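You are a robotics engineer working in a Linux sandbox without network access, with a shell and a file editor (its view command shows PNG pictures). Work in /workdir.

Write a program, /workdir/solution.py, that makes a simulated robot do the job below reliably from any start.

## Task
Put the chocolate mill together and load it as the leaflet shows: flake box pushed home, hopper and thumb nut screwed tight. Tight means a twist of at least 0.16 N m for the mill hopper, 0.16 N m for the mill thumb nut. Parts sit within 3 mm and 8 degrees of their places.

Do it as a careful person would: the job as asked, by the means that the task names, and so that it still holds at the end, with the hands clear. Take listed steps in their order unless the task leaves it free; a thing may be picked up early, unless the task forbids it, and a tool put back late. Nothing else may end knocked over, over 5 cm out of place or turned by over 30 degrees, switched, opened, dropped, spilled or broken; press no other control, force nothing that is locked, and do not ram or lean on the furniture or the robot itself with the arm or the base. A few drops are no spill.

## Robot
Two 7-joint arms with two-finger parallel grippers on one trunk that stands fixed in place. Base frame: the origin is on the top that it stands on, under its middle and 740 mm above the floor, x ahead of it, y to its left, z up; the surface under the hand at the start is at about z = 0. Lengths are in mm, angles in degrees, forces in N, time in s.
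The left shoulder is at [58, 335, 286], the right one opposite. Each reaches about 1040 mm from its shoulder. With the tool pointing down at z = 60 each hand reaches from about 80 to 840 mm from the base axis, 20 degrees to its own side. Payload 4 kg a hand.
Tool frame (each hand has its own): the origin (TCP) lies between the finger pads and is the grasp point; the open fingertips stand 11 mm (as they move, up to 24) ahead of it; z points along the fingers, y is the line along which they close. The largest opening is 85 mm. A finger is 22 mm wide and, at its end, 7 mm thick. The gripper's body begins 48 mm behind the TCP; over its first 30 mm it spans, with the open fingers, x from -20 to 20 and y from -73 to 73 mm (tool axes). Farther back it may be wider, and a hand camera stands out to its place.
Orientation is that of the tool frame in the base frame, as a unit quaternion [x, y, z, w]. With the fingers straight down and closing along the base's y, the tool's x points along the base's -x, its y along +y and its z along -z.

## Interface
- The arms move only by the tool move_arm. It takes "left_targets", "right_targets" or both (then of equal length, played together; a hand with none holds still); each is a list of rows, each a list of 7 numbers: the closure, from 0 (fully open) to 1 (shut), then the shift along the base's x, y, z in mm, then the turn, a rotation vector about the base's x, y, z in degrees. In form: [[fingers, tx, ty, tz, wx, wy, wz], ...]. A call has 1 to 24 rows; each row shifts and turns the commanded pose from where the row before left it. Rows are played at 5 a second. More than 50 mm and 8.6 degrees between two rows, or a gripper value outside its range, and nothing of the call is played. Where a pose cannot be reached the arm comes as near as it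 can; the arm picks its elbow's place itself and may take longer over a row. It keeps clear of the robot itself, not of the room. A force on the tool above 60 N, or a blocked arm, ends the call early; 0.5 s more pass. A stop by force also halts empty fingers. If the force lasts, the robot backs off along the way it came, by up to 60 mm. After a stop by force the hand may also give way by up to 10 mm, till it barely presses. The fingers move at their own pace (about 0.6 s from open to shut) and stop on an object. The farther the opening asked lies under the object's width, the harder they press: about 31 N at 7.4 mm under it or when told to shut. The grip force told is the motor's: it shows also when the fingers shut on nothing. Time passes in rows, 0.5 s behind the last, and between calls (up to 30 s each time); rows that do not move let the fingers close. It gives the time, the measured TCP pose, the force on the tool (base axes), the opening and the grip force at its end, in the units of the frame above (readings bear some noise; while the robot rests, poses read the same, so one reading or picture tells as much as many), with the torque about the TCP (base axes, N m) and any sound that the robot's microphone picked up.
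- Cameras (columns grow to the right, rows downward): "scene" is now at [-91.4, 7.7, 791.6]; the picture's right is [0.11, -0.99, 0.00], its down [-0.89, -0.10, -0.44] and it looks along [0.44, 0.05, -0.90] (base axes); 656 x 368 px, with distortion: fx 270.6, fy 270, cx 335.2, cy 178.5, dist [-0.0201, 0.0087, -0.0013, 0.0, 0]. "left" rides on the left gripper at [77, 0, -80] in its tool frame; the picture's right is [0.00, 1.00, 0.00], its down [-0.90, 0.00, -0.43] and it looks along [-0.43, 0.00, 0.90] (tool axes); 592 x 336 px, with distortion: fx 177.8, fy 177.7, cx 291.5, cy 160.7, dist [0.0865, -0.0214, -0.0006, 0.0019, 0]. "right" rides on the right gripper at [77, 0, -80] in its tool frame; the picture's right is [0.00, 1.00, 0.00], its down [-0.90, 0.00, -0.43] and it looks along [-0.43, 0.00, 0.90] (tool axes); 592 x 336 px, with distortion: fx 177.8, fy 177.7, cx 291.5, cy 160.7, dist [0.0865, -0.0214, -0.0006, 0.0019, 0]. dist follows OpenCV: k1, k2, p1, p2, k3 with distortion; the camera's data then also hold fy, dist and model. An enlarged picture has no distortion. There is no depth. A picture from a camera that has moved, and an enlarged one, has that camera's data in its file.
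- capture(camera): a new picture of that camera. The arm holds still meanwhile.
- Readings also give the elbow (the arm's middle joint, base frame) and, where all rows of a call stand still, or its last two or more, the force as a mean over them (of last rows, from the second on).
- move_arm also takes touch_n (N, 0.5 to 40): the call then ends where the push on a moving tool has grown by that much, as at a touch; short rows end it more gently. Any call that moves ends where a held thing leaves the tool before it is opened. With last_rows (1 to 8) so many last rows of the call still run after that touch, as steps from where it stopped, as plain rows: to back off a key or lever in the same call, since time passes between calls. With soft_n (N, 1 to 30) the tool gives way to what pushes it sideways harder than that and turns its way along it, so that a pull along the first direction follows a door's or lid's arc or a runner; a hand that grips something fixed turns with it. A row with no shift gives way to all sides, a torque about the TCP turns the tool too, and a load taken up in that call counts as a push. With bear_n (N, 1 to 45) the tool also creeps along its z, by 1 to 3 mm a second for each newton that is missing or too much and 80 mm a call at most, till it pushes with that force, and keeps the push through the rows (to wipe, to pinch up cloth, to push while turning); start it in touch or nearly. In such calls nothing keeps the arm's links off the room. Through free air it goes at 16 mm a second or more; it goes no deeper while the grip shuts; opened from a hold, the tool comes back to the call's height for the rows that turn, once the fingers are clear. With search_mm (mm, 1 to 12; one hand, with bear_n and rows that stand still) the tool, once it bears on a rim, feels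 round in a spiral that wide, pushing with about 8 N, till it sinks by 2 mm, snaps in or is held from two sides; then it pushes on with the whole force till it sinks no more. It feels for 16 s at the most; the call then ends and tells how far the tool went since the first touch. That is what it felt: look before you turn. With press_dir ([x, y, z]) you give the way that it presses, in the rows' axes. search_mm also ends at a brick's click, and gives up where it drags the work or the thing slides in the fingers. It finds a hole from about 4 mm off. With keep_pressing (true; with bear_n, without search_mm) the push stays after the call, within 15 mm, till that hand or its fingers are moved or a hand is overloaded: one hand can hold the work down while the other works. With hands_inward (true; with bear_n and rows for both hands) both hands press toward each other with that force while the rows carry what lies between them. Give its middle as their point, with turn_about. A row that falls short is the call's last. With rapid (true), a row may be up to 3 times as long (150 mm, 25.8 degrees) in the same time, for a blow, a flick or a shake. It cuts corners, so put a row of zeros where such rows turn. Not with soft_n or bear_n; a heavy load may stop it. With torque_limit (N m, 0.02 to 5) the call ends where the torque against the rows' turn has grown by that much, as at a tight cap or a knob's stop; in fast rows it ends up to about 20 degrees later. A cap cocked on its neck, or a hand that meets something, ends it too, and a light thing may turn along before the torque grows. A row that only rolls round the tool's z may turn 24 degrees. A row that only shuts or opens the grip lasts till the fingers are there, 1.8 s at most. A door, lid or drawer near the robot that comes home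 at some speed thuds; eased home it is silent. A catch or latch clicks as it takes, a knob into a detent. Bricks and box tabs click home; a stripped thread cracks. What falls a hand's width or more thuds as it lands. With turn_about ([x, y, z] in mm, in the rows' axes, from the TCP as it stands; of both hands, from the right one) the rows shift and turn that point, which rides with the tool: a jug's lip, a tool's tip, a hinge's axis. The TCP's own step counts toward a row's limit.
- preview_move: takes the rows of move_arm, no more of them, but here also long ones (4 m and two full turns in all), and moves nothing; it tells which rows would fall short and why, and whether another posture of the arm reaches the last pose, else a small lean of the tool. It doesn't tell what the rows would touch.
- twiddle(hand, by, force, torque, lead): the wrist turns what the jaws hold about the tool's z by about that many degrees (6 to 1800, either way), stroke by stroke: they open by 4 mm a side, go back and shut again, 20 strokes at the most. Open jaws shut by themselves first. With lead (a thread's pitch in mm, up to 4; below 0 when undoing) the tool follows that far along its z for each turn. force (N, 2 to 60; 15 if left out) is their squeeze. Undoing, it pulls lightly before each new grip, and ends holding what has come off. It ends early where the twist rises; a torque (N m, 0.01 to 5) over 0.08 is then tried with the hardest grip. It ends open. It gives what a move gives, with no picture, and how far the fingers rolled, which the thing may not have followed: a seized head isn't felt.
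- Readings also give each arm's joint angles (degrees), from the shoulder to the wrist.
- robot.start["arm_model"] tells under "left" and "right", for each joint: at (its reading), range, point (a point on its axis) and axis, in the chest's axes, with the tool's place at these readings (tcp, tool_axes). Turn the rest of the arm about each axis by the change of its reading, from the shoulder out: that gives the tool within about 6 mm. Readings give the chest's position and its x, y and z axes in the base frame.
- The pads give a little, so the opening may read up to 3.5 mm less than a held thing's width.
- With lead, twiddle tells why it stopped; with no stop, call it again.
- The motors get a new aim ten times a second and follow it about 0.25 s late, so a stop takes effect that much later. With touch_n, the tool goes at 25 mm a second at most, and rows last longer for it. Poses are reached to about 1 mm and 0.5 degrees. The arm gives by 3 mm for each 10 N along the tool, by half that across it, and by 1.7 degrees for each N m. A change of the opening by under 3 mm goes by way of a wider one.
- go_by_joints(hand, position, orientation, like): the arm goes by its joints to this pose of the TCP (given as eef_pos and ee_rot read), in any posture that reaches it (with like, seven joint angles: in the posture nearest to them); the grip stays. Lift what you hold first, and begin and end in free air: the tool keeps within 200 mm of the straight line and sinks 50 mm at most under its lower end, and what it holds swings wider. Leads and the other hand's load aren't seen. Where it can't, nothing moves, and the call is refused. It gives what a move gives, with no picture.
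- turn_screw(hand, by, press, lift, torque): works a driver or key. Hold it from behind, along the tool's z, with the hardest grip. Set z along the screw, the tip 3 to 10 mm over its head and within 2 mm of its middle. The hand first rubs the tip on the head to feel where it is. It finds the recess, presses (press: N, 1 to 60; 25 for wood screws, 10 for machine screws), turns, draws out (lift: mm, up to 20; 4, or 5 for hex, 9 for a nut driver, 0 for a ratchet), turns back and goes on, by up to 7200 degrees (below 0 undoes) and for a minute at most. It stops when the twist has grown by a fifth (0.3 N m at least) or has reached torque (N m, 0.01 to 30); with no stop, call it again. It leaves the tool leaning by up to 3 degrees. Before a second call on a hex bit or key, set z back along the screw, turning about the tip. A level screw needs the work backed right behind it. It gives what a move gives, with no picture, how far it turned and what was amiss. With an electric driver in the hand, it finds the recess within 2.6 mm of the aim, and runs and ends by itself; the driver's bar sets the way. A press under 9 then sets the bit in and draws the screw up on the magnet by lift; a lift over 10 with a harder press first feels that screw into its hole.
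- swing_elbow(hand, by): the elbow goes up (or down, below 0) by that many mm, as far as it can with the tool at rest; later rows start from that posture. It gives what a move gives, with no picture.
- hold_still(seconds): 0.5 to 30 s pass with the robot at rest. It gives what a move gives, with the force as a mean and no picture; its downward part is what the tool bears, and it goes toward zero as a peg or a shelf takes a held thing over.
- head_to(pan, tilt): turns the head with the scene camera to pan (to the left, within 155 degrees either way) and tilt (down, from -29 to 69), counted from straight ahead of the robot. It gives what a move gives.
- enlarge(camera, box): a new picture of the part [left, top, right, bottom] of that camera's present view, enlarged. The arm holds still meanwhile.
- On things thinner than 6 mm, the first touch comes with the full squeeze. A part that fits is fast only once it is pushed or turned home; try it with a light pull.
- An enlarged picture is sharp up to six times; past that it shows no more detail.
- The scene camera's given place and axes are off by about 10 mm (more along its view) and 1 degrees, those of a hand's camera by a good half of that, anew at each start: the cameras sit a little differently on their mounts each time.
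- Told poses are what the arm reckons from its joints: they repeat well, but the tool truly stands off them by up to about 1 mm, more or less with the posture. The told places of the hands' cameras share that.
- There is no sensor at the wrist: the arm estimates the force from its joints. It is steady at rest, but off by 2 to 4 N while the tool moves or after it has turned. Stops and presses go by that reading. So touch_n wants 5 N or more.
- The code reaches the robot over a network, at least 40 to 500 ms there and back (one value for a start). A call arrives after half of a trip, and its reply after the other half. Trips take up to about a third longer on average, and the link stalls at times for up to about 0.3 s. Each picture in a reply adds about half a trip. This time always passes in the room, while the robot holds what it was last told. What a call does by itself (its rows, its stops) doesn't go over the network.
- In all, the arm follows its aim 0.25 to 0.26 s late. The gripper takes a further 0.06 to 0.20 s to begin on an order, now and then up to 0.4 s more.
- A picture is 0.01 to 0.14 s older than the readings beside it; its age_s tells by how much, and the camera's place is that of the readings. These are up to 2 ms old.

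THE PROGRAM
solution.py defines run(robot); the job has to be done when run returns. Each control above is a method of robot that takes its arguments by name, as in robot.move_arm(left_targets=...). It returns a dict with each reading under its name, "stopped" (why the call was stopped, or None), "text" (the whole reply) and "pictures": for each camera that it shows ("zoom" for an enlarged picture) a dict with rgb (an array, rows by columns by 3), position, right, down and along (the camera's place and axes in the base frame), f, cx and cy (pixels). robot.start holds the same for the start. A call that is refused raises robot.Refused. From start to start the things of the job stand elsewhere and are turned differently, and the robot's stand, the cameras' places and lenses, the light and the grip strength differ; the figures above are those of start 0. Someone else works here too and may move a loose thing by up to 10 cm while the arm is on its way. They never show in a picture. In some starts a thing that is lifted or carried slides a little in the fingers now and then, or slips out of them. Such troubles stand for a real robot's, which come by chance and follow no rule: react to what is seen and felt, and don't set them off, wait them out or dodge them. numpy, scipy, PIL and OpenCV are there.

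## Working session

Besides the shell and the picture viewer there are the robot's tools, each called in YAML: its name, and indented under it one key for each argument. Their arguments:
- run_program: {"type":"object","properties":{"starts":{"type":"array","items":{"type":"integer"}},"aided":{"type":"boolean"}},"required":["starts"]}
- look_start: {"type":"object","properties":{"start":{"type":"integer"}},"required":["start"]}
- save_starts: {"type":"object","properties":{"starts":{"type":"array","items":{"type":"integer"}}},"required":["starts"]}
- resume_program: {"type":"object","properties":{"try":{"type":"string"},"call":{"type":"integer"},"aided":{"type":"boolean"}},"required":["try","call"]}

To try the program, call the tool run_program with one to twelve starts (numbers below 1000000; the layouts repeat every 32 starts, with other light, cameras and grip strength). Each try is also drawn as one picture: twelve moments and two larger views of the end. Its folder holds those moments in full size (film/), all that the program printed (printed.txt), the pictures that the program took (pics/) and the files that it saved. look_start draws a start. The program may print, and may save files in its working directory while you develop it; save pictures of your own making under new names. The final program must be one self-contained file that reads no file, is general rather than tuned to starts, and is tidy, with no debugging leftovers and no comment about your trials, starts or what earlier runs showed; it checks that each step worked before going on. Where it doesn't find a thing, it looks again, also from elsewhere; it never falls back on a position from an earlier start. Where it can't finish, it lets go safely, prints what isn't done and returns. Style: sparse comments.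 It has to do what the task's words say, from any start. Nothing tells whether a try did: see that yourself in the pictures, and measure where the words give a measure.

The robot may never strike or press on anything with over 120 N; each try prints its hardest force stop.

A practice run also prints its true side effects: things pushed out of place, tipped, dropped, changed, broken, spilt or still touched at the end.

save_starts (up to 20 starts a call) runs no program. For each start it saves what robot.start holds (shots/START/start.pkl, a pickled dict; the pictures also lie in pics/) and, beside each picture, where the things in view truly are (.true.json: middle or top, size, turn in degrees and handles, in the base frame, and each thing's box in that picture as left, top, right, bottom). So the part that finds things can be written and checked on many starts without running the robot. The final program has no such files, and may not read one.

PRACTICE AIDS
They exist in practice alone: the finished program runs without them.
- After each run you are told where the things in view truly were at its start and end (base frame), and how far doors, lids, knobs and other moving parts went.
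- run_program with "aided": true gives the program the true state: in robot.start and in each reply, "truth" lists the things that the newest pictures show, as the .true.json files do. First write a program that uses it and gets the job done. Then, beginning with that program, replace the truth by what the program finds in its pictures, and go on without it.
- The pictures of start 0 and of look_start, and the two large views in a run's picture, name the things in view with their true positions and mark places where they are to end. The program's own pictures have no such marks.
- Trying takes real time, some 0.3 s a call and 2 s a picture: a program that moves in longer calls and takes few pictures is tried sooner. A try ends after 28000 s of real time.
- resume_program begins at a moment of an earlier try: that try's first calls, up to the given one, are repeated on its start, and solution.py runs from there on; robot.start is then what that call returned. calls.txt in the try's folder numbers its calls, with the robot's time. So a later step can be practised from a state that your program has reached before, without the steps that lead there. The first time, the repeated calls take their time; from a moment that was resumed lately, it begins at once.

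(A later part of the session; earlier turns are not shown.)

```bash
cd /workdir && cat src/f_arm.py src/g_room.py
```

```text
# ---------------------------------------------------------------- arms

UPPER_ARM, FOREARM, WRIST_TO_TCP, LINK_RADIUS = 420.8, 314.4, 309.5, 48
TOUCH = 7
JOINT_LOW = np.array([-170, -120, -170, 15, -170, 10, -171])
JOINT_HIGH = np.array([170, 120, 170, 143, 170, 115, 171])
JOINT_SIGNS = {"left": np.array([-1, 1, 1, 1, 1, 1, 1]), "right": np.array([1, 1, -1, 1, -1, 1, -1])}


class Setback(Exception):
    """A step went wrong and may be tried again."""


class NoWay(Setback):
    """No clear way leads to a pose; nothing has moved."""


def chain(shoulder, angles):
    """The tool's pose, and each joint's place and axis."""
    frame, places, axes = pose(shoulder), [], []
    for axis, angle, link in zip((Z, Y, Z, Y, Z, Y, Z), angles, (0, 0, UPPER_ARM, 0, FOREARM, 0, WRIST_TO_TCP)):
        places.append(frame[:3, 3])
        axes.append(frame[:3, :3] @ axis)
        frame = frame @ turn(axis * angle) @ shift(0, 0, link)
    return frame * (-1, -1, 1, 1), np.array(places), np.array(axes)


def posture(shoulder, tool, swivel=0):
    """Joint angles for a tool pose, the elbow swivelled so far from straight up."""
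    wrist = apply(tool, -Z * WRIST_TO_TCP) - shoulder
    span, line = np.clip(length(wrist), 120, UPPER_ARM + FOREARM - 0.01), unit(wrist)
    up = apply(turn(line * swivel), unit(Z - line * line[2]))
    along = (UPPER_ARM ** 2 - FOREARM ** 2 + span ** 2) / (2 * span)
    upper = unit(line * along + up * np.sqrt(UPPER_ARM ** 2 - along ** 2))
    hinge = np.cross(up, line)
    rest = np.stack([np.cross(hinge, upper), hinge, upper], 1)
    first = min((ball_angles(rest, sign) for sign in (1, -1)), key=lambda angles: abs(angles[2]))
    bend = angle_between(upper, line * span - upper * UPPER_ARM)
    rest = (rest @ turn(Y * bend)[:3, :3]).T @ tool[:3, :3] * (-1, -1, 1)
    return np.r_[first, bend, ball_angles(rest, 1)]


def ball_angles(rotation, sign):
    """Turns about z, y and z that make up a rotation."""
    first, second = heading(sign * rotation[:, 2]), sign * angle_between(Z, rotation[:, 2])
    return first, second, heading((turn(Z * first) @ turn(Y * second))[:3, :3].T @ rotation[:, 0])


def within_range(angles):
    return bool(((angles > JOINT_LOW) & (angles < JOINT_HIGH)).all())


def follow(shoulder, angles, tool):
    """The joints after a short step to that pose, with the least joint motion."""
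    for _ in range(2):
        frame, places, axes = chain(shoulder, angles)
        slopes = np.c_[np.radians(np.cross(axes, frame[:3, 3] - places)), axes].T
        angles = angles + np.linalg.pinv(slopes) @ difference(frame, tool)
    return angles


def straight(start, end, step=45.0, angle=8.0):
    """Poses along the straight way, without the first."""
    change = difference(start, end)
    count = int(max(length(change[:3]) / step, length(change[3:]) / angle)) + 1
    return [nudged(start, change[:3] * k / count, change[3:] * k / count) for k in range(1, count + 1)]


def through(start, goals, step=45.0, angle=8.0):
    return [frame for a, b in zip([start, *goals], goals) for frame in straight(a, b, step, angle)]


class Arm:
    """One arm with its hand and camera; load is the part that it holds, at held in the tool's frame."""

    def __init__(self, robot, side, readings):
        self.robot, self.side, self.readings = robot, side, readings
        self.shoulder = np.r_[robot.start["arm_model"][side]["point"][0][:2], robot.start["chest position"][2]]
        self.mount, self.opening, self.rest, self.wood = MOUNT, 85.0, None, None
        self.load, self.held, self.firm = None, None, False

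    def reading(self, name):
        return np.array(self.readings[f"{self.side}_{name}"], float)

    @property
    def tool(self):
        return pose(self.reading("eef_pos"), Rotation.from_quat(self.reading("ee_rot")).as_matrix())

    @property
    def angles(self):
        return self.reading("joint angles") * JOINT_SIGNS[self.side]

    @property
    def width(self):
        return float(self.reading("grip_width"))

    @property
    def twist(self):
        return float(self.reading("moment")[2])

    def call(self, control, **arguments):
        try:
            reply = getattr(self.robot, control)(**arguments)
        except self.robot.Refused as refusal:
            raise Setback(f"{control} was refused: {refusal}") from refusal
        self.readings.update(reply)
        if self.load:
            self.load.frame = self.tool @ self.held
            if self.width < 4 or "left the tool" in (reply["stopped"] or ""):
                self.load.lose()
                self.load, self.opening = None, 85.0
                raise Setback("it slipped out of the fingers")
        return reply

    def play(self, changes, **options):
        """Plays shifts and turns as rows; tells whether a touch that was asked for ended them."""
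        rows = [[float(np.clip(1 - self.opening / 85, 0, 1)), *map(float, change)] for change in changes]
        for first in range(0, len(rows), 24):
            stopped = self.call("move_arm", **{f"{self.side}_targets": rows[first:first + 24]}, **options)["stopped"]
            if stopped and not options:
                raise Setback(f"the {self.side} arm was stopped: {stopped}")
            if stopped:
                return True
        return False

    def trace(self, frames, **options):
        return self.play([difference(a, b) for a, b in zip([self.tool, *frames], frames)], **options)

    def go(self, goal, step, **options):
        return self.trace(straight(self.tool, goal, step), **options)

    def feel(self, goal, step=5.0):
        """Goes slowly and stops at a touch, if a second try bears it out; gives the mm still to go."""
        left = np.inf
        for _ in range(5):
            self.go(goal, step, touch_n=TOUCH)
            before, left = left, length(goal[:3, 3] - self.tool[:3, 3])
            if left < 2.5 or left > before - 2:
                break
        return left

    def home_in(self, goal):
        """Makes up for what the arm has fallen short of the goal."""
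        for _ in range(2):
            error = goal[:3, 3] - self.tool[:3, 3]
            if length(error * (1, 1, 0.5)) > 0.55:
                self.play([np.r_[0.7 * error, 0, 0, 0]])

    def set_opening(self, opening):
        self.opening = min(opening, 85.0)
        self.play([np.zeros(6)])

    def take_posture(self, angles):
        tool = self.tool
        self.call("go_by_joints", hand=self.side, position=tool[:3, 3].tolist(),
                  orientation=Rotation.from_matrix(tool[:3, :3]).as_quat().tolist(),
                  like=(angles * JOINT_SIGNS[self.side]).tolist())

    def links(self, angles):
        """Points along the middle of the arm, from its foot to the gripper."""
        tool, places, _ = chain(self.shoulder, angles)
        knots = [self.shoulder * (1, 1, 0), places[0], places[3], places[5], apply(tool, -Z * 160)]
        return np.concatenate([np.linspace(a, b, 10) for a, b in zip(knots, knots[1:])])

    def bulk(self, angles=None):
        """Middles of balls, as thick as the links, that cover the arm and its hand."""
        angles = self.angles if angles is None else angles
        hand = [(0, -35, -20), (0, 35, -20), (0, -35, -70), (0, 35, -70), (0, 0, -115), (70, 0, -95), (-40, 0, -165)]
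        return np.concatenate([self.links(angles), apply(chain(self.shoulder, angles)[0], hand)])


# ---------------------------------------------------------------- ways through the room

SWIVELS = (0, 15, -15, 30, -30, 45, -45)
LINK_ROOM = np.interp(range(28), (0, 6, 9, 14), (70, 92, 92, 70))  # along the arm; the elbow is thickest
STYLES = ("even", "roll first", "roll last", "roll midway", "straight", "by rest", "drawn in")


class Room:
    """All that the arms have to keep clear of."""

    def __init__(self, arms, things):
        self.arms, self.things = arms, things
        self.walls, self.boards, self.leaflet = [], [], None
        self.elbow_play = 15

    def other(self, arm):
        return self.arms[arm is self.arms[0]]

    def besides(self, thing, reach=np.inf):
        """The other things whose place is known, within reach of this one."""
        return [other for other in self.things if other is not thing and other.frame is not None
                and (reach == np.inf or length(other.middle - thing.middle) < reach)]

    def place(self, thing, frame):
        """Notes a thing's pose; what is fitted to the base goes with it."""
        thing.frame, base = frame, self.things[0]
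        if thing.is_loose:
            thing.frame = nudged(frame, Z * max(0, -thing.foot))
        for part in self.things:
            if part.fitted and base.frame is not None:
                part.frame = base.frame @ part.seat

    def on_table(self, points, margin=25):
        """Whether a loose part could lie there."""
        sheet, (ahead, far) = apply(LEAFLET_LEAN @ inverse(self.leaflet), points), self.walls[2]
        behind = (sheet[..., 0] > -5) & (np.abs(sheet[..., 1]) < 215)
        inside = np.minimum(self.wall_gap(points), points @ ahead + TABLE_DEPTH - far)
        return (inside > margin) & (points[..., 0] > -90) & ~behind

    def table_spots(self, step, margin):
        spots = np.array([(x, y, 0.0) for x in np.arange(-40, 950, step) for y in np.arange(-900, 901, step)])
        return spots[self.on_table(spots, margin)]

    def wall_gap(self, points):
        gaps = [offset - points @ normal for normal, offset in self.walls]
        gaps[0] = gaps[0] + np.clip(points[..., 2] - COUNTER_HEIGHT, 0, COUNTER_FREE)
        return np.min(gaps, 0)

    def fixture_gap(self, points):
        gap = np.minimum(self.wall_gap(points), TRUNK.depth(points))
        if self.leaflet is not None:
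            gap = np.minimum(gap, LEAFLET.depth(apply(inverse(self.leaflet), points)))
        return gap

    def ground(self, points, spare=0.0):
        """The height of the table or board under each point."""
        height = np.zeros(points.shape[:-1])
        for board in self.boards:
            over = np.abs(apply(inverse(board), points)[..., :2]).max(-1) < BOARD.high[0] + spare
            height = np.where(over, BOARD.high[2], height)
        return height

    def thing_gap(self, points, ignore=()):
        gap = 40.0
        for thing in self.things:
            if thing.frame is not None and thing not in ignore:
                near = points[length(points - thing.middle) < thing.shape.radius + gap]
                if len(near):
                    gap = min(gap, thing.shape.depth(apply(inverse(thing.frame), near)).min())
        return gap

    def arm_is_clear(self, arm, angles, other_bulk):
        links = arm.links(angles)[12:]
        return (within_range(angles) and (self.fixture_gap(links) > LINK_ROOM).all()
                and cdist(links, other_bulk).min() > 2 * LINK_RADIUS + 20
                and cdist(links[-12:], arm.links(angles)[:12]).min() > 2 * LINK_RADIUS + 10)

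    def hand_gap(self, tool, width, load=None, ignore=()):
        """The room that the hand and its load have, less what fixtures need to spare."""
        points = hand_model(round(width))[1]
        points = apply(tool, points if load is None else np.concatenate([points, load]))
        if (points[:, 2] - self.ground(points, 2.5)).min() < 1.2:
            return -1.0
        sparse = points[::5]
        low = sparse[sparse[:, 2] < 340, :2]
        columns = min(length(low - arm.shoulder[:2]).min(initial=1e3) for arm in self.arms) - LINK_RADIUS
        return min(self.fixture_gap(sparse).min() - 12, columns - 12, self.thing_gap(points, ignore))

    def reaches(self, arm, tools):
        """Whether the arm can take all these poses while the other one rests."""
        other = self.other(arm)
        bulk = other.bulk(other.rest)
        return any(all(self.arm_is_clear(arm, posture(arm.shoulder, tool, swivel), bulk) for tool in tools)
                   for swivel in SWIVELS if abs(swivel) <= self.elbow_play)

    @staticmethod
    def sweep(arm, start, goal, style):
        """Poses on a way that turns the joints evenly between halts, or on a straight one."""
        if style == "straight":
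            return straight(start, goal)
        first, last = posture(arm.shoulder, start), posture(arm.shoulder, goal)
        first[6] = arm.angles[6] + wrapped(first[6] - arm.angles[6])
        halts = {"even": [], "roll first": [first] * 2, "roll last": [last] * 2, "roll midway": [(first + last) / 2] * 2,
                 "by rest": [arm.rest] * 2, "drawn in": [np.r_[end[0], arm.rest[1:]] for end in (first, last)]}[style]
        knots = [first, *(np.r_[halt[:6], end[6]] for halt, end in zip(halts, (first, last))), last]
        dense = np.concatenate([np.linspace(a, b, 16) for a, b in zip(knots, knots[1:])])
        frames = [chain(arm.shoulder, angles)[0] for angles in dense]
        steps = np.array([difference(a, b) for a, b in zip(frames, frames[1:])])
        rows = np.r_[0, np.cumsum(np.maximum(length(steps[:, :3]) / 46, length(steps[:, 3:]) / 8) + 1e-6)]
        marks = np.linspace(0, rows[-1], int(rows[-1]) + 2)[1:-1]
        frames = [chain(arm.shoulder, [np.interp(mark, rows, joint) for joint in dense.T])[0] for mark in marks]
        return through(start, [*frames, goal], 49.5, 8.5)

    def ways(self, arm, goal):
        """Ways to the goal on which the hand and its load stay clear, the plainest and lowest first."""
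        start, width = arm.tool, arm.width if arm.load else max(arm.width, arm.opening)
        load = apply(arm.held, arm.load.shape.skin[::5]) if arm.load else None
        sway = arm.load.sway(arm.held, width) if arm.load else None
        needs = [min(14, self.hand_gap(end, width, load, [arm.load]) - 2) for end in (start, goal)]

        def is_clear(tool):
            away = np.array([length(tool[:2, 3] - end[:2, 3]) for end in (start, goal)])
            if arm.load and away.min() > 15 and self.thing_gap(apply(tool, sway), [arm.load]) < 3:
                return False
            return self.hand_gap(tool, width, load, [arm.load]) > min(14, *needs + 0.15 * away)

        lowest = min(start[2, 3], goal[2, 3])
        heights = [lowest] + [height for height in (130, 180, 230, 280, 340, 400) if height > lowest + 15]
        for style, height in itertools.product(STYLES, heights):
            high_start, high_goal = (nudged(end, Z * max(0, height - end[2, 3])) for end in (start, goal))
            way = straight(start, high_start) if height > start[2, 3] else []
            way += self.sweep(arm, high_start, high_goal, style)
            way += straight(high_goal, goal, 35) if height > goal[2, 3] else []
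            if all(map(is_clear, through(start, way, 17, 5))):
                yield way

    def arm_follows(self, arm, angles, way):
        bulk = self.other(arm).bulk()
        cramped = not self.arm_is_clear(arm, angles, bulk)
        for count, frame in enumerate(way):
            angles = follow(arm.shoulder, angles, frame)
            clear = self.arm_is_clear(arm, angles, bulk) and close(chain(arm.shoulder, angles)[0], frame, 4, 2)
            cramped = cramped and not clear and count < 3
            if not clear and not cramped:
                return False
        return True

    def route(self, arm, goal, onward=()):
        """A way to the goal, and the posture to take first if the present one won't do."""
        beyond, bulk = through(goal, onward), self.other(arm).bulk()
        others = [angles for angles in (posture(arm.shoulder, arm.tool, swivel) for swivel in SWIVELS)
                  if abs(angles[6] - arm.angles[6]) < 90 and self.arm_is_clear(arm, angles, bulk)]
        for way in self.ways(arm, goal):
            for angles in (None, *others):
                if self.arm_follows(arm, arm.angles if angles is None else angles, way + beyond):
                    return way, angles
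        raise NoWay(f"the {arm.side} arm finds no clear way")

    def travel(self, arm, goal, onward=()):
        """Takes the hand to the goal, in a posture that suits the onward poses too.

        The arm picks its elbow's place itself, so the rest of the way is checked again after each stretch.
        """
        for _ in range(4):
            way, angles = self.route(arm, goal, onward)
            if angles is not None:
                arm.take_posture(angles)
            while self.arm_follows(arm, arm.angles, way + through(goal, onward)):
                if not way:
                    return
                stretch, way = way[:12], way[12:]
                arm.trace(through(arm.tool, stretch, 49.5, 8.5))
                if not close(arm.tool, stretch[-1], 6, 3):
                    raise Setback(f"the {arm.side} hand fell short of its goal")
            note("REPLAN", arm.side, len(way), arm.angles)  #D
        raise NoWay(f"the {arm.side} elbow strays")

    def resting_posture(self, arm):
        """Joints that hold the hand high, out to its own side as far as the walls allow."""
        def cost(angles):
            gap = self.fixture_gap(arm.bulk(angles)[20:]).min()
            return abs(angles[0] - 35 * np.sign(arm.shoulder[1])) + max(0, LINK_RADIUS + 60 - gap)
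        return min((np.array([way, -8, 0, 48, 0, 104, 0.0]) for way in range(-45, 46, 5)), key=cost)

    def park(self, arm):
        rest = chain(arm.shoulder, arm.rest)[0]
        if not close(arm.tool, rest, 8, 4):
            self.travel(arm, rest)
```

```bash
cd /workdir && cat src/h_eyes.py
```

```text
# ---------------------------------------------------------------- looking

LIKELY, SEATED, SURE, CLEAR = 0.45, 0.52, 0.58, 0.8


class Eyes:
    """The three cameras, and what is known of how they sit on their mounts."""

    def __init__(self, robot, room):
        self.robot, self.room = robot, room
        self.lenses = dict(robot.start["pictures"])
        ahead = np.array([(x, y, 0.0) for x in range(0, 450, 8) for y in range(-400, 400, 8)])
        self.wood, self.head_error = wood_tone(self.lenses["scene"], ahead), np.eye(4)

    def behind_arms(self):
        balls = np.concatenate([arm.bulk() for arm in self.room.arms])

        def hidden(points, eye):
            spread = np.sqrt(np.maximum(1 - ((LINK_RADIUS + 4) / length(balls - eye)) ** 2, 0))
            return (np.float32(unit(points - eye)) @ np.float32(unit(balls - eye)).T > spread).any(-1)
        return hidden

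    @staticmethod
    def behind_fingers(arm):
        shape, back = hand_model(round(arm.width))[0], inverse(arm.tool)

        def hidden(points, eye):
            points, eye = apply(back, points), apply(back, eye)
            planes = np.array([19, 13, 10, 5, 0, -5, -10])
            shares = np.clip((planes - eye[0]) / np.minimum(points[..., :1] - eye[0], -1e-3), 0, 1)
            return shape.depth(eye + shares[..., None] * (points - eye)[..., None, :]).min(-1) < 1
        return hidden

    def view(self, picture, arm=None):
        if arm:
            return View(picture, arm.tool @ arm.mount, arm.wood, self.behind_fingers(arm))
        return View(picture, camera_frame(picture) @ self.head_error, self.wood, self.behind_arms())

    def turn_head(self, pan, tilt):
        self.robot.head_to(pan=float(pan), tilt=float(tilt))
        self.lenses["scene"] = self.robot.capture(camera="scene")["pictures"]["scene"]
        return self.view(self.lenses["scene"])

    def enlarged(self, middle, half, arm):
        camera = arm.side if arm else "scene"
        middle = np.clip(middle, half, np.shape(self.lenses[camera]["rgb"])[1::-1] - half)
        box = np.round(np.r_[middle - half, middle + half]).astype(int).tolist()
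        return self.view(self.robot.enlarge(camera=camera, box=box)["pictures"]["zoom"], arm)

    def close_up(self, point, radius, arm=None):
        """An enlarged picture round a point, from a hand's camera or else the head's."""
        wide = self.view(self.lenses[arm.side if arm else "scene"], arm)
        toward = unit(point - wide.frame[:3, 3])
        sideways = unit(np.cross(wide.frame[:3, 1], toward))
        spokes = np.array([sideways, np.cross(toward, sideways)])
        pixels = wide.project(point + radius * np.concatenate([spokes, -spokes]))
        half = wide.size * np.clip((np.ptp(pixels, axis=0) / wide.size).max(), 1 / 6, 0.9) / 2
        return self.enlarged((pixels.min(0) + pixels.max(0)) / 2, half, arm)

    def map_table(self):
        room, plan = self.room, Plan(self.view(self.lenses["scene"]))
        room.walls = plan.walls()
        room.leaflet = plan.leaflet(heading(room.walls[2][0]), room.wall_gap(plan.points))
        room.boards = plan.boards(room.on_table(plan.points, 100) & room.on_table(plan.points + 90 * room.walls[2][0]))

    def learn_wood(self, arm):
        """Takes the table's tone as this hand's camera shows it."""
        picture = self.robot.capture(camera=arm.side)["pictures"][arm.side]
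        arm.wood = wood_tone(picture, self.room.table_spots(10, 40))

    def tiles(self, arm=None):
        """Enlarged pictures that between them cover what a camera sees of the table."""
        wide = self.view(self.lenses[arm.side if arm else "scene"], arm)
        spots, views = self.room.table_spots(30, 60), []
        if arm:
            spots = spots[length(spots[:, :2] - arm.tool[:2, 3]) < 420]
        pixels = wide.project(spots[wide.covers(spots, 12)])
        half = wide.size * np.clip(wide.f / wide.frame[2, 3], 0.3, 0.6) / 2
        while len(pixels) > 2 and len(views) < 10:
            covered = (np.abs(pixels - pixels[:, None]) < 0.85 * half).all(-1)
            best = np.argmax(covered @ (1 / covered.sum(1) ** 2))
            views.append(self.enlarged(pixels[best], half, arm))
            pixels = pixels[~covered[best]]
        return views

    def places_to_search(self):
        """Spots that between them lie near all of the table, those hidden from the head first."""
        spots = self.room.table_spots(40, 60)
        weights, near = np.where(self.view(self.lenses["scene"]).covers(spots), 1, 5), cdist(spots, spots) < 150
        while (near @ weights).max() > 2:
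            best = np.argmax(near @ weights)
            weights[near[best]] = 0
            yield spots[best]

    @staticmethod
    def pin_down(thing, view, near, reach, ground=4.0):
        """Searches for the thing as it usually lies, and on its other sides."""
        found = search(thing, view, near, reach, turnings(thing), ground)
        if found.quality < CLEAR and thing.rests:
            rests = [turn(Z * spin) @ rest for rest in thing.rests for spin in range(0, 360, 8)]
            fallen = search(thing, view, near, reach, rests, ground)
            if fallen.merit > 1.15 * max(found.merit, 0):
                found = fallen
        note("pin", thing.name, P(found.frame), found.quality); keep("pin", thing, view, near=near, reach=reach, found=(found.frame, found.quality))  #D
        return found

    def is_vacant(self, thing, point):
        return all(other.shape.depth(apply(inverse(other.frame), point)) > 4
                   and length(other.middle - point) > 15 for other in self.room.besides(thing))

    def find(self, thing, views, arm=None):
        """Looks for the thing in wide pictures and makes sure in a close one."""
        shape, leads, tried = thing.shape, [], []
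        spot = shape.skin[shape.paints == thing.paint].mean(0)
        reach = length(spot - shape.middle) + 0.5 * shape.radius
        upright = [turn(Z * spin) for spin in np.arange(0, thing.period or 1, 12 if thing.period == 360 else 45)]
        fallen = [turn(Z * spin) @ rest for rest in thing.rests for spin in range(0, 360, 20)]
        turns = upright if thing.last_seen is None else upright + fallen
        for view in views:
            points = (view.point_at(pixel, spot[2] + 4) for pixel in hints(thing, view))
            points = (p for p in points if self.room.on_table(p) and view.covers(p) and self.is_vacant(thing, p))
            leads += [(search(thing, view, p, reach, turns, keep=1).quality, p) for p in itertools.islice(points, 4)]
        leads.sort(key=lambda lead: -lead[0])
        note("leads", thing.name, [(round(float(q), 2), p[:2].round().tolist()) for q, p in leads[:5]])  #D
        for _, point in leads:
            if len(tried) < 3 and all(length(point - other) > 25 for other in tried):
                tried.append(point)
                found = self.pin_down(thing, self.close_up(point, reach + shape.radius, arm), point, reach)
                if found.quality > SURE and self.is_vacant(thing, apply(found.frame, shape.middle)):
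                    self.room.place(thing, found.frame)
                    return True
        return False

    def align_head(self, base):
        """Corrects the head camera's place by the base, which the hands have measured."""
        view = self.close_up(base.middle, base.shape.radius + 15)
        found = search(base, view, base.middle, 50, [pose(rotation=base.frame[:3, :3])], 0)
        frame = fit(base.shape, found.frame, view, (2, 1, 0.7, 0.5), (30, 30, 20, 1, 1, 2))
        note("align head", difference(base.frame, frame), found.quality); keep("head", base, view)  #D
        if found.quality > LIKELY:
            self.head_error = self.head_error @ inverse(view.frame) @ base.frame @ inverse(frame) @ view.frame

    def look_at(self, arm, thing, margin):
        """A close picture of a thing, leaving out what the others hide."""
        return self.close_up(thing.middle, thing.shape.radius + margin, arm).past(self.room.besides(thing, 220))

    def inspect(self, arm, thing):
        """From well above: the thing's pose, and those of the things and boards beside it."""
        room, around = self.room, self.close_up(thing.middle, 130, arm)
        room.boards = [fit(BOARD, board, around, (4, 2.5, 1.5, 1), (6, 6, 0.3, 0.1, 0.1, 2))
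                       if length(board[:3, 3] - thing.middle) < 200 else board for board in room.boards]
        for other in room.besides(thing, 130):
            if other.is_loose:
                found = search(other, around, other.middle, 15, [pose(rotation=other.frame[:3, :3])])
                room.place(other, found.frame if found.quality > SURE else other.frame)
        found = self.pin_down(thing, self.look_at(arm, thing, 20), thing.middle, 20, max(thing.foot, 0))
        if found.quality > SURE:
            return room.place(thing, found.frame)
        thing.lose()
        if not self.find(thing, [around], arm):
            raise Setback("it is no longer where it was")

    def measure(self, arm, thing):
        """From near by: the exact pose of a thing that lies about where it is expected."""
        view, shape, start = self.look_at(arm, thing, 6), thing.shape, thing.frame
        for _ in range(2):
            frame = settle(shape, fit(shape, start, view, (2.5, 1.5, 1, 0.6), (8, 8, 5, 4, 4, 6)), view)
            note("measure", thing.name, P(frame), difference(thing.frame, frame), Sighting(shape, frame, view).quality); keep("measure", thing, view, found=frame)  #D
            if Sighting(shape, frame, view).quality > SURE:
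                thing.frame = frame
                return
            start = self.pin_down(thing, view, thing.middle, 25, max(thing.foot, 0)).frame
        raise Setback("it is no longer where it was")

    def measure_base(self, arm, base):
        """The base's pose as this camera sees it, past all that is on it or in the hand."""
        view = self.look_at(arm, base, -15)
        frame = fit(base.shape, base.frame, view, (3, 2, 1.2, 0.7, 0.4), (8, 8, 1.5, 0.2, 0.2, 4), grounded(base.frame))
        note("base", P(frame), difference(base.frame, frame), Sighting(base.shape, frame, view).edges); keep("base", base, view, found=frame)  #D
        if Sighting(base.shape, frame, view).edges > LIKELY:
            return self.room.place(base, frame)
        around = self.close_up(base.middle, 200, arm)
        for thing in self.room.things:
            if not thing.is_loose:
                thing.lose()
        if not self.find(base, [around], arm):
            raise Setback("the base is no longer where it was")

    def check_load(self, arm):
        """Sees how the part sits in the fingers. A grip in which it has turned is not trusted again."""
        part, give, best = arm.load, (6, 6, 6, 6, 6, 6), None
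        view = self.look_at(arm, part, 5)
        for tilt, outward, aside in itertools.product(sorted(range(-90, 91, 15), key=abs), (0, 6, 12), (0, -6, 6)):
            start = arm.tool @ slid(arm.held, arm.width, aside, outward, tilt)
            found = Sighting(part.shape, fit(part.shape, start, view, (2.5, 1.5, 1, 0.6, 0.35, 0.25), give), view)
            best = max(best or found, found, key=lambda sighting: sighting.edges)
            if best.edges > SURE:
                break
        note("load", part.name, difference(arm.held, inverse(arm.tool) @ best.frame), best.edges, (aside, outward, tilt)); keep("load", part, view, found=best.frame, tool=arm.tool)  #D
        arm.firm = arm.firm and best.edges > SEATED and close(part.frame, best.frame, 15, 12)
        if best.edges > SEATED:
            arm.held, part.frame = inverse(arm.tool) @ best.frame, best.frame
```

```bash
cd /workdir && cat src/i_job.py
```

```text
# ---------------------------------------------------------------- handling

HOVER, OVERVIEW, ABOVE_TABLE, ABOVE_SPINDLE = 50, 150, 30, SPINDLE_TIP + 9
PLAY, RELEASE, STEEPEST = 13, 9, 78


def facing(point, way):
    """The tool pointing down at a point, its camera toward that heading."""
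    return pose(point) @ turn(Z * way) @ DOWN


def backed(tool, distance):
    return tool @ shift(0, 0, -distance)


def lean(tool):
    return angle_between(tool[:3, 2], -Z)


def awkwardness(arm, tool):
    return (posture(arm.shoulder, tool)[6] / 90) ** 2 + lean(tool) / 15 + length(tool[:3, 3] - arm.shoulder) / 120


class Worker:
    """Finds things, picks them up and puts them down.

    A way is a list of poses for a part, and a placing yields the ways that suit an arm and its hold on the part.
    """

    def __init__(self, robot):
        readings = dict(robot.start)
        self.arms = [Arm(robot, side, readings) for side in ("left", "right")]
        self.base, self.parts = make_base(), make_parts()
        self.room = Room(self.arms, [self.base, *self.parts])
        self.eyes = Eyes(robot, self.room)
        # The arm and grip now in use, and those that have had a setback with the present part.
        self.using, self.failed = [], []
        self.vain_searches = 0

    def get_ready(self):
        room, eyes, base = self.room, self.eyes, self.base
        eyes.map_table()
        for arm in self.arms:
            arm.rest = room.resting_posture(arm)
        self.park_arms()
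        wide = eyes.turn_head(0.4 * heading(room.table_spots(40, 60).mean(0)), 64)
        eyes.map_table()
        note("walls", [round(w[1]) for w in room.walls], [b[:2, 3] for b in room.boards])  #D
        for arm in self.arms:
            eyes.learn_wood(arm)
        if not eyes.find(base, [wide]):
            self.look_for([base])
        for arm in self.arms:
            self.calibrate(arm)
            room.park(arm)
        eyes.align_head(base)
        eyes.map_table()

    def park_arms(self):
        for arm in sorted(self.arms, key=lambda arm: -abs(arm.tool[1, 3])):
            self.room.park(arm)

    def bring(self, arm, tool, onward=()):
        self.room.park(self.room.other(arm))
        self.room.travel(arm, tool, onward)

    def bring_to_any(self, choices):
        """Takes a hand to the first of these poses that it can get to; gives its arm, or None."""
        room = self.room
        clear = (choice for choice in choices if room.hand_gap(choice[1], 85) > 12 and room.reaches(choice[0], choice[1:]))
        for arm, tool in itertools.islice(clear, 5):
            try:
                arm.opening = arm.opening if arm.load else 85.0
                self.bring(arm, tool)
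                return arm
            except NoWay:
                continue
        return None

    def calibrate(self, arm):
        """Finds how the camera sits on the hand, by looking at the base from three sides."""
        base, sightings = self.base, []
        outward = heading(base.frame[:3, 3] - arm.shoulder)
        for roll, back, height in ((0, 90, 280), (-80, 0, 200), (80, 0, 200), (40, 30, 240), (-40, 30, 240)):
            ways = sorted(range(-150, 151, 10), key=lambda way: abs(way - roll))
            self.bring_to_any((arm, facing(apply(base.frame, Z * height), outward + way) @ shift(-back * side, 0, 0))
                              for side in (1, -1, 0) for way in ways)
            view = self.eyes.close_up(apply(base.frame, (0, -22, 45)), 125, arm)
            frame = search(base, view, base.middle, 45, [pose(rotation=base.frame[:3, :3])], 0).frame
            frame = fit(base.shape, frame, view, (3, 2, 1.5, 1, 0.6, 0.4), (30, 30, 30, 3, 3, 5))
            note("calib", arm.side, P(frame), Sighting(base.shape, frame, view).quality); keep("calib", base, view, found=frame, tool=arm.tool, side=arm.side)  #D
            if Sighting(base.shape, frame, view).edges > SURE:
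                base.frame = grounded(frame)
                sightings.append((arm.tool, view, frame))
            if len(sightings) == 3:
                frame, mount, miss = reconcile(base.shape, sightings, arm.mount)
                note("mount", arm.side, difference(MOUNT, mount), P(frame), miss)  #D
                if miss < 1:
                    base.frame, arm.mount = frame, mount
                    return
                del sightings[0]
        base.lose()
        raise Setback(f"the {arm.side} camera can't make out the base")

    def look_for(self, things):
        """Looks where they were last seen, then from afar, then from close above each part of the table."""
        def all_found(views, arm):
            missing = sorted((thing for thing in things if thing.frame is None), key=lambda thing: -thing.shape.radius)
            return all([self.eyes.find(thing, views, arm) for thing in missing])

        def found_at(spot):
            arm = self.bring_to_any(self.vantages(spot))
            return arm and all_found([self.eyes.close_up(spot, 160, arm)], arm)

        if any(found_at(thing.last_seen * (1, 1, 0)) for thing in things if thing.last_seen is not None):
            return
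        self.park_arms()
        if any(all_found(self.eyes.tiles(arm), arm) for arm in (None, *self.arms)):
            return
        if not any(found_at(spot) for spot in self.eyes.places_to_search()):
            self.vain_searches += 1
            raise Setback("not found: " + ", ".join(thing.name for thing in things if thing.frame is None))

    def vantages(self, spot):
        """Arms and poses from which a hand's camera looks down on a spot, the handiest first."""
        choices = [(awkwardness(arm, tool) + abs(aside) / 40, arm, tool)
                   for way in range(0, 360, 30) for aside in (0, -110, 110, -220, 220) for height in (230, 300)
                   for tool in [facing(spot + Z * height, way) @ shift(-55, aside, 0)] for arm in self.arms]
        return [choice[1:] for choice in sorted(choices, key=lambda choice: choice[0])]

    def plan_grip(self, part, frame, grips, placing, arms):
        """The handiest arm and grip with which the part can be both taken from that pose and placed."""
        room, choices = self.room, []
        for grip in grips:
            tool = frame @ grip.frame
            gap = room.hand_gap(tool, grip.width, ignore=[part]) if lean(tool) < STEEPEST else 0
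            for back in (0, 20, HOVER):
                if gap > 1.5:
                    gap = min(gap, room.hand_gap(backed(tool, back), grip.width + PLAY, ignore=[part]))
            for arm in arms if gap > 1.5 else ():
                cost = (awkwardness(arm, tool) + max(0, 15 - gap) / 2 + grip.drawback
                        + 3 * self.failed.count(grip) + self.failed.count(arm))
                choices.append((cost, arm, grip, tool))
        for _, arm, grip, tool in sorted(choices, key=lambda choice: choice[0]):
            if (room.reaches(arm, [tool, backed(tool, HOVER)]) and grip.suits(part.shape)
                    and any(placing(arm, part, inverse(grip.frame), grip.width))):
                return arm, grip
        return None, None

    def usable(self, arm, part, held, width, ways):
        """Of these ways, those that the arm can follow and let go at the end; the handiest first.

        Each gets a start so high that the part would be clear even if it had sagged.
        """
        room, grip = self.room, inverse(held)
        sag = part.sag(ways[0][0] @ grip, held, width)
        for way in sorted(ways, key=lambda way: awkwardness(arm, way[-1] @ grip)):
            way = [nudged(way[0], Z * sag), *way]
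            tools = [frame @ grip for frame in way]
            away = backed(tools[-1], HOVER)
            states = [(tools[-1], width + RELEASE), (away, width + RELEASE)] + [(tool, width) for tool in tools]
            if (lean(away) < STEEPEST and room.reaches(arm, [*tools, away])
                    and all(room.hand_gap(*state, ignore=[part]) > 0 for state in states)):
                yield way

    def look_over(self, arm, part, tool):
        """Inspects the part from above, with the hand turned about as in that pose."""
        tools = (nudged(pose(part.middle, tool[:3, :3]), 0, Z * roll) @ shift(aside, 0, -back)
                 for roll in (0, -45, 45, -90, 90) for back in (OVERVIEW, 100, 220) for aside in (0, -50, -100))
        if self.bring_to_any((arm, tool) for tool in tools):
            self.eyes.inspect(arm, part)

    def take(self, part, grips, placing):
        """Picks the part up so that it can be placed; gives the arm, or None if no grip allows both."""
        arm, grip = self.plan_grip(part, part.frame, grips, placing, self.arms)
        if not arm:
            return None
        self.using = [arm]
        self.look_over(arm, part, part.frame @ grip.frame)
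        for _ in range(4):
            grip = self.plan_grip(part, part.frame, grips, placing, [arm])[1]
            if not grip:
                break
            tool, self.using = part.frame @ grip.frame, [arm, grip]
            note("GRIP", part.name, arm.side, grip.width, grip.drawback, P(tool))  #D
            arm.opening = min(85, grip.width + 40)
            self.bring(arm, backed(tool, HOVER), [tool])
            self.eyes.measure(arm, part)
            if close(tool, part.frame @ grip.frame, 2.5, 3.5):
                self.grasp(arm, part, grip)
                self.lift(arm, part)
                return arm
        raise Setback("it lies otherwise than it seemed")

    def grasp(self, arm, part, grip):
        tool, arm.opening = part.frame @ grip.frame, grip.width + PLAY
        arm.go(backed(tool, HOVER - 12), 5)
        if arm.feel(tool) > 2.5:
            arm.go(backed(tool, HOVER), 10)
            raise Setback("the fingers met something on their way")
        arm.home_in(tool)
        arm.set_opening(0)
        if not -5 < arm.width - grip.width < 2.5:
            self.let_go(arm, grip.width + PLAY)
            raise Setback("the fingers missed it")

    def lift(self, arm, part):
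        tool, on_spindle = arm.tool, self.is_on_spindle(part)
        arm.load, arm.held, arm.firm = part, inverse(tool) @ part.frame, True
        rise = ABOVE_SPINDLE - part.foot if on_spindle else ABOVE_TABLE + part.sag(tool, arm.held, arm.width)
        lifts = (nudged(tool, Z * rise * share) for share in (1, 0.7, 0.4))
        goal = next((lift for lift in lifts if self.room.reaches(arm, [lift])), backed(tool, HOVER))
        if not on_spindle:
            arm.go(goal, 15)
        elif arm.feel(goal) > 6:
            arm.feel(tool)
            self.let_go(arm)
            raise Setback("it is stuck on the spindle")

    def is_on_spindle(self, part):
        return length(apply(inverse(self.base.frame), part.frame[:3, 3])[:2]) < 22

    @staticmethod
    def let_go(arm, opening=0):
        arm.load = None
        arm.set_opening(max(opening, arm.width + RELEASE))
        arm.go(backed(arm.tool, HOVER), 15)

    def free_spots(self, part):
        """A few flat spots with room round them, well within reach and near the part."""
        room, radius = self.room, part.shape.radius
        spots = room.table_spots(20, 110)
        ring = np.array([apply(turn(Z * way), X * (radius + 10)) for way in range(0, 360, 20)])
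        heights = room.ground(spots[:, None] + ring)
        spots = (spots + Z * heights[:, :1])[np.ptp(heights, axis=1) == 0]
        gap = np.min([thing.shape.depth(apply(inverse(thing.frame), spots + Z * 5)) for thing in room.besides(part)]
                     + [room.fixture_gap(spots) - 30], 0) - radius
        spans = np.array([length(spots[:, :2] - arm.shoulder[:2]) for arm in self.arms])
        cost = (np.maximum(70 - gap, 0) / 10 + np.maximum(330 - spans.min(0), 0) / 30
                + np.maximum(spans.max(0) - 600, 0) / 60 + length(spots - part.middle) / 150)
        chosen = []
        for spot in spots[gap > 15][np.argsort(cost[gap > 15])]:
            if len(chosen) < 6 and all(length(spot - other) > 90 for other in chosen):
                chosen.append(spot)
        return chosen

    def setting_down(self, part, rest, topple, drop, afterwards=None):
        """A placing that leaves the part, turned like rest, on a free spot from which it can be placed afterwards.

        Where the hand would meet the table, the part is let go leaning by up to topple, and up to drop mm high.
        """
        spots = self.free_spots(part)

        def standing(turning):
            centred = turning @ pose(-part.shape.middle)
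            return pose(-Z * apply(centred, part.shape.skin)[:, 2].min()) @ centred

        @functools.cache
        def is_useful(number, spin):
            frame = pose(spots[number]) @ turn(Z * spin) @ standing(rest)
            return not afterwards or self.plan_grip(part, frame, part.grips, afterwards, self.arms)[0]

        def release(held, width):
            pointing = (rest @ inverse(held))[:3, 2]
            for tilt in range(0, topple + 1, 10):
                frame = standing(turn(unit(np.cross(pointing, -Z)) * tilt) @ rest)
                above = max(0, 2 - apply(frame @ inverse(held), hand_model(round(width + RELEASE))[1])[:, 2].min(),
                            2 - apply(frame @ inverse(held), hand_model(round(width))[1])[:, 2].min())
                if above < drop and lean(frame @ inverse(held)) < STEEPEST:
                    return nudged(frame, Z * above)
            return None

        def placing(arm, _, held, width):
            frame = release(held, width)
            for number, spot in enumerate(() if frame is None else spots):
                ends = [pose(spot) @ turn(Z * spin) @ frame for spin in range(0, 360, 30)]
                for way in self.usable(arm, part, held, width, [[nudged(end, Z * ABOVE_TABLE), end] for end in ends]):
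                    if is_useful(number, round(heading((way[-1] @ inverse(frame))[:3, 0])) % (part.period or 1)):
                        yield way
        return placing

    def set_out(self, arm, placing):
        """Takes the load to the start of a way; gives that way."""
        for way in itertools.islice(placing(arm, arm.load, arm.held, arm.width), 16):
            tools = [frame @ inverse(arm.held) for frame in way]
            with contextlib.suppress(NoWay):
                self.bring(arm, tools[0], tools[1:])
                return way
        raise NoWay(f"the {arm.side} hand can't place it as it holds it")

    def carry(self, arm, placing):
        """Takes the load to the start of a way and sees that it is there; gives the rest of that way."""
        for _ in range(3):
            way = self.set_out(arm, placing)
            self.eyes.check_load(arm)
            if close(arm.load.frame, way[0], 4.5, 4.5):
                return way[1:]
        raise Setback("it keeps sliding in the fingers")

    def put_down(self, arm, placing):
        end = self.carry(arm, placing)[-1] @ inverse(arm.held)
        if arm.feel(nudged(end, Z * 10)) < 2.5:
            arm.feel(nudged(end, -Z), 2)
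        self.let_go(arm)

    def put_away(self, arm):
        """Puts down what the hand holds, on whichever side it can."""
        part = arm.load
        for drop, rest in itertools.product((8, 20), (UPRIGHT, *part.rests, pose(rotation=part.frame[:3, :3]))):
            with contextlib.suppress(NoWay):
                return self.put_down(arm, self.setting_down(part, rest, 30, drop))
        arm.feel(nudged(arm.tool, -Z * part.foot))
        self.let_go(arm)

    def rearrange(self, part, afterwards):
        """Stands the part upright where it is easier to take, or at least turns it nearer to upright."""
        tilt = angle_between(part.frame[:3, 2], Z)
        goals = [(UPRIGHT, 10, 3, afterwards), (UPRIGHT, 30, 10, afterwards), (UPRIGHT, 30, 10)]
        goals += [(rest, topple, 8) for topple in (10, 30) for rest in part.rests
                  if angle_between(rest[:3, 2], Z) < tilt - 20]
        for goal in [*goals, (UPRIGHT, 50, 10), (UPRIGHT, 70, 15)]:
            placing = self.setting_down(part, *goal)
            if arm := self.take(part, part.spare_grips, placing):
                return self.put_down(arm, placing)
        part.lose()
        raise Setback("no hand can get at it")
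```

```bash
cd /workdir && cat src/j_fit.py
```

```text
# ---------------------------------------------------------------- the job

# Twists in N m: where running a thread down ends, what counts as tight, and what tightening aims for.
SNUG, TIGHT, FIRM = 0.22, 0.28, 0.45
ATTEMPTS = 16


class Fitter(Worker):
    """Fits each part to the base."""

    def __init__(self, robot):
        super().__init__(robot)
        self.box, self.crank, self.tight = self.parts[0], self.parts[-2], []

    def mounting(self, arm, part, held, width):
        """The placing that brings a part to its seat; a thread has to lie along the tool's z."""
        askew = angle_between(held[:3, 2], -Z)
        if part is self.box:
            steps = [shift(0, -90, DECK + 25), shift(0, -90, DECK + 0.7), shift(0, -part.slack, 0.7) @ part.seat]
        elif askew > 20 or part.thread and (askew > 4 or length(held[:2, 3]) > 2.5):
            return
        else:
            steps = [shift(0, 0, ABOVE_SPINDLE), shift(0, 0, part.slack + part.seat[2, 3])]
        ways = [[self.base.frame @ step @ turn(Z * spin) for step in steps] for spin in range(0, 360, part.period or 15)]
        yield from self.usable(arm, part, held, width, ways)

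    def line_up(self, arm):
        """Holds the part before its seat, as the hand's camera sees both; gives the tool's poses from there on."""
        base = self.base
        for _ in range(4):
            steps = inverse(base.frame) @ self.carry(arm, self.mounting) @ inverse(arm.held)
            if not arm.firm:
                raise Setback("it sits badly in the fingers")
            planned = base.frame
            self.eyes.measure_base(arm, base)
            note("LINE UP", arm.load.name, difference(planned, base.frame), "held", arm.held[:3, 3], angle_between(arm.held[:3, 2], -Z))  #D
            if close(planned, base.frame, 4, 4):
                arm.go(base.frame @ steps[0], 12)
                return base.frame @ steps
        raise Setback("the base keeps moving")

    def off_seat(self, part):
        """The part's place, counted from its seat along the base's axes."""
        return apply(inverse(self.base.frame), part.frame[:3, 3]) - part.seat[:3, 3]

    def is_within(self, part, limits):
        return bool((np.abs(self.off_seat(part)) < limits).all())

    def thread_on(self, arm):
        """Lowers the part over the spindle, till it rests or the hand can't follow."""
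        part = arm.load
        above, end = self.line_up(arm)
        part.seat = pose(part.seat[:3, 3]) @ turn(Z * heading((inverse(self.base.frame) @ end @ arm.held)[:3, 0]))
        arm.home_in(above)
        for searches in range(3):
            arm.feel(nudged(end, Z * (0 if part.slack else -2)), 3)
            note("LOWERED", part.name, self.off_seat(part) - Z * part.slack)  #D
            if self.off_seat(part)[2] < part.slack + (part.thread + 2.5 if part.thread else 5.5):
                return
            height = arm.tool[2, 3]
            if searches < 2:
                arm.play([np.zeros(6)] * 2, bear_n=8, search_mm=3, press_dir=[0, 0, -1])
            if arm.tool[2, 3] > height - 2:
                break
            end = nudged(arm.tool, Z * (end[2, 3] - arm.tool[2, 3]))
        arm.feel(above)
        raise Setback("it caught on its way down")

    def screw_tight(self, arm, part):
        """Runs the part in the fingers down its thread, nips it up and lets go."""
        start, opening, arm.load = arm.tool, arm.width + RELEASE, None
        for _ in range(int(part.thread / part.lead / 2) + 2):
            reply = arm.call("twiddle", hand=arm.side, by=900, force=25, torque=SNUG, lead=part.lead)
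            if "torque asked" in reply["text"]:
                break
        arm.opening = opening
        arm.go(pose(arm.tool[:3, 3], start[:3, :3]), 5)
        if any(self.nip_up(arm) > TIGHT for _ in range(3)):
            self.tight.append(part)
        arm.go(backed(arm.tool, HOVER), 15)

    @staticmethod
    def nip_up(arm):
        """Grips, turns on in small steps and opens again; gives the twist that was borne."""
        opening = arm.opening
        arm.set_opening(0)
        twists = [arm.twist]
        while len(twists) < 10 and twists[-1] - twists[0] < FIRM:
            arm.play([np.r_[0, 0, 0, Z * -1.5], np.zeros(6)])
            twists.append(arm.twist)
        arm.set_opening(opening)
        note("TWIST", np.array(twists) - arm.twist)  #D
        return max(twists) - max(twists[0], arm.twist)

    def screw_again(self, part):
        """Takes hold of a part that is already on its thread."""
        arm, grip = self.plan_grip(part, part.frame, part.grips, self.mounting, self.arms)
        if not arm:
            raise Setback("no hand can get at it")
        self.using = [arm, grip]
        self.bring(arm, backed(part.frame @ grip.frame, HOVER), [part.frame @ grip.frame])
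        self.grasp(arm, part, grip)
        self.screw_tight(arm, part)
        self.check_seat(arm, part)

    def slide_in(self, arm):
        above, before, inside = self.line_up(arm)
        if arm.feel(before) < 3:
            arm.home_in(before)
            left = arm.feel(inside, 3)
            if left < 10 or left < 25 and self.plan_knob_push(inverse(self.base.frame) @ self.box.frame):
                return
            arm.go(before, 10)
        arm.go(above, 10)
        raise Setback("it caught on its way in")

    def plan_push(self, start, end, pushed):
        """An arm and its poses to push with shut fingers between two points of the base's frame, or None."""
        room, choices = self.room, []
        for way, forward, sideways in itertools.product(range(0, 360, 30), (0, -15, 20), (0, 20, -20, 40, -40)):
            hand = turn(Y * sideways) @ turn(X * forward) @ facing((0, 0, 0), way)
            hand = hand @ shift(*-np.sign(hand[1, :2].round(1)) * (11, 7.5), 7 - fingertip(0))
            tools = [self.base.frame @ pose(point) @ hand for point in (start + (0, -8, 45), start - Y * 8, end)]
            choices += [(awkwardness(arm, tools[1]) + 2 * (way % 90 > 0) + 2 * (arm not in self.using)
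                         + 2 * self.failed.count(arm), arm, tools) for arm in self.arms]
        for _, arm, tools in sorted(choices, key=lambda choice: choice[0]):
            if room.reaches(arm, tools) and all(room.hand_gap(tool, 0, ignore=[pushed] * (tool is tools[-1])) > 3
                                                for tool in tools):
                return arm, tools
        return None

    def plan_knob_push(self, placed):
        knob = (0, BOX_KNOB_END, BOX_KNOB_HEIGHT)
        return self.plan_push(apply(placed, knob), apply(self.box.seat, knob), self.box)

    def push(self, plan, force):
        if not plan:
            raise Setback("no hand can get there to push")
        arm, (above, before, end) = plan
        inward, arm.opening, self.using = self.base.frame[:3, 1], 0, [arm]
        self.bring(arm, above, [before, end])
        if arm.feel(before) < 3:
            if not arm.go(nudged(end, inward * -6), 5, touch_n=force):
                arm.go(nudged(end, inward * 5), 1.5, touch_n=force)
            arm.go(nudged(arm.tool, inward * -8), 10)
        arm.go(nudged(arm.tool, Z * 45), 15)
        return arm

    def make_room(self):
        """Eases the base back a little if its drawer faces the robot too closely for a hand."""
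        box, base = self.box, self.base
        if self.plan_knob_push(shift(0, -box.slack, 0) @ box.seat) and any(
                any(self.mounting(arm, box, inverse(grip.frame), grip.width))
                for grip in box.grips if grip.drawback < 4 for arm in self.arms):
            return
        lintel, rear = np.array([0, HOUSING_FRONT, HOUSING_TOP - 10.0]), base.shape.skin[base.shape.skin[:, 1] > 20]
        for distance in (38, 22):
            goal = base.frame @ shift(0, distance + 5, 0)
            if self.room.thing_gap(apply(goal, rear), [base]) > 3:
                arm = self.push(self.plan_push(lintel, lintel + Y * distance, base), 30)
                base.frame = base.frame @ shift(0, distance, 0)
                return self.eyes.measure_base(self.look_down(arm, base) or arm, base)

    def look_down(self, arm, part, roll=0):
        """Takes a hand above the base, to where its camera sees the part's seat; gives its arm."""
        base = self.base
        if part is self.box:
            way, rolls = heading(-base.frame[:3, 1]), (0, 45, -45, 90, -90)
            points = [(0, -50, 200), (0, -100, 200), (0, -20, 200), (70, -90, 240), (-70, -90, 240)]
        else:
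            way, rolls = heading(arm.tool[:3, 0]), (0, 45, -45, 90, -90, 180)
            points = [(0, 0, SPINDLE_TIP + 65)]
        return self.bring_to_any((hand, facing(apply(base.frame, point), way + roll + more))
                                 for hand in (arm, self.room.other(arm)) for point in points for more in rolls
                                 if part is not self.box or point[1] - 77 * np.cos(np.radians(roll + more)) < -85)

    def check_seat(self, arm, part):
        """Looks whether the part is on its seat, or has stuck on its way there."""
        base, shape = self.base, part.shape
        outward, travel = (-Y, 70) if part is self.box else (Z, SPINDLE_TIP - part.seat[2, 3])
        # The crank droops on its square till the nut holds it down.
        droops, limits = ((0, 3, 6, 9), (2.5, 2.5, 6.5)) if part is self.crank else ((0,), (2.5, 2.5, 3))
        starts = [pose(outward * distance) @ part.seat @ turn(Y * droop)
                  for distance in np.arange(0, travel + 4, 4) for droop in droops]
        give = (*1 + 2 * abs(outward), *[1 + droops[-1] / 4] * 2, 8)
        for roll in (0, 60):
            arm = self.look_down(arm, part, roll) or arm
            self.eyes.measure_base(arm, base)
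            part.frame = base.frame @ part.seat
            view = self.eyes.look_at(arm, part, 15)
            best = max((Sighting(shape, fit(shape, base.frame @ start, view, (2, 1.2, 0.7, 0.4), give), view)
                        for start in starts), key=lambda sighting: sighting.edges)
            note("SEAT", part.name, difference(part.seat, inverse(base.frame) @ best.frame), best.edges); keep("seat", part, view, found=best.frame, others={t.name: t.frame for t in self.room.besides(part, 220)})  #D
            part.frame = best.frame if best.edges > SEATED else None
            if part.frame is not None:
                part.fitted = self.is_within(part, limits) and (not part.thread or part in self.tight)
                return
        raise Setback("it is not on its seat")

    def push_home(self):
        arm = self.push(self.plan_knob_push(inverse(self.base.frame) @ self.box.frame), TOUCH)
        self.box.frame = self.base.frame @ self.box.seat
        self.check_seat(arm, self.box)

    def fit_part(self, arm, part):
        if part is self.box:
            self.slide_in(arm)
            self.let_go(arm)
            return self.push_home()
        self.thread_on(arm)
        if part.thread:
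            self.screw_tight(arm, part)
        else:
            self.let_go(arm)
        part.frame = self.base.frame @ part.seat
        self.check_seat(arm, part)

    def find_again(self, part):
        """What has got lost over the base may have fallen into its place."""
        if part.last_seen is not None and length((part.last_seen - self.base.middle)[:2]) < 90:
            with contextlib.suppress(Setback):
                return self.check_seat(min(self.arms, key=lambda arm: arm.tool[2, 3]), part)
        self.look_for([part])

    def advance(self, part):
        """Takes the next step that the part needs."""
        holder = next((arm for arm in self.arms if arm.load), None)
        if self.base.frame is None:
            self.look_for([self.base])
        elif holder:
            trusted = holder.firm and self.failed.count(self.using[-1]) < 2
            if trusted and any(self.mounting(holder, part, holder.held, holder.width)):
                self.fit_part(holder, part)
            else:
                self.put_away(holder)
        elif part.frame is None:
            self.find_again(part)
        elif part is self.box and self.is_within(part, (4, 75, 4)):
            self.push_home()
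        elif part.thread and self.is_within(part, (2, 2, part.thread + 1.2)):
            self.screw_again(part)
        elif arm := self.take(part, part.grips, self.mounting):
            self.fit_part(arm, part)
        else:
            self.rearrange(part, self.mounting)

    def attempt(self, name, step, *arguments):
        """Runs a step, and tells whether it went without a setback."""
        try:
            step(*arguments)
            return True
        except Exception as trouble:
            print(f"{name}: {trouble}")
            note("SETBACK", name, trouble if isinstance(trouble, Setback) else "BUG " + _tb.format_exc())  #D
            self.failed += self.using
            self.room.elbow_play = 30
            return False

    def install(self, part):
        self.using, self.failed, self.room.elbow_play = [], [], 15
        for _ in range(ATTEMPTS):
            if not part.fitted and self.vain_searches < 3:
                self.attempt(part.name, self.advance, part)
        return part.fitted

    def assemble(self):
        if not any(self.attempt("getting ready", self.get_ready) for _ in range(3)):
            return
        self.attempt("survey", self.look_for, self.parts)
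        self.attempt("base", self.make_room)
        for part in self.parts:
            if not self.install(part):
                return

    def stand_back(self):
        for arm in self.arms:
            if arm.load:
                self.attempt(arm.load.name, self.put_away, arm)
        self.attempt("standing back", self.park_arms)


def run(robot):
    fitter = Fitter(robot)
    fitter.assemble()
    fitter.stand_back()
    missing = [part.name for part in fitter.parts if not part.fitted]
    print("Not fitted: " + ", ".join(missing) if missing else "The mill is assembled and loaded.")
```

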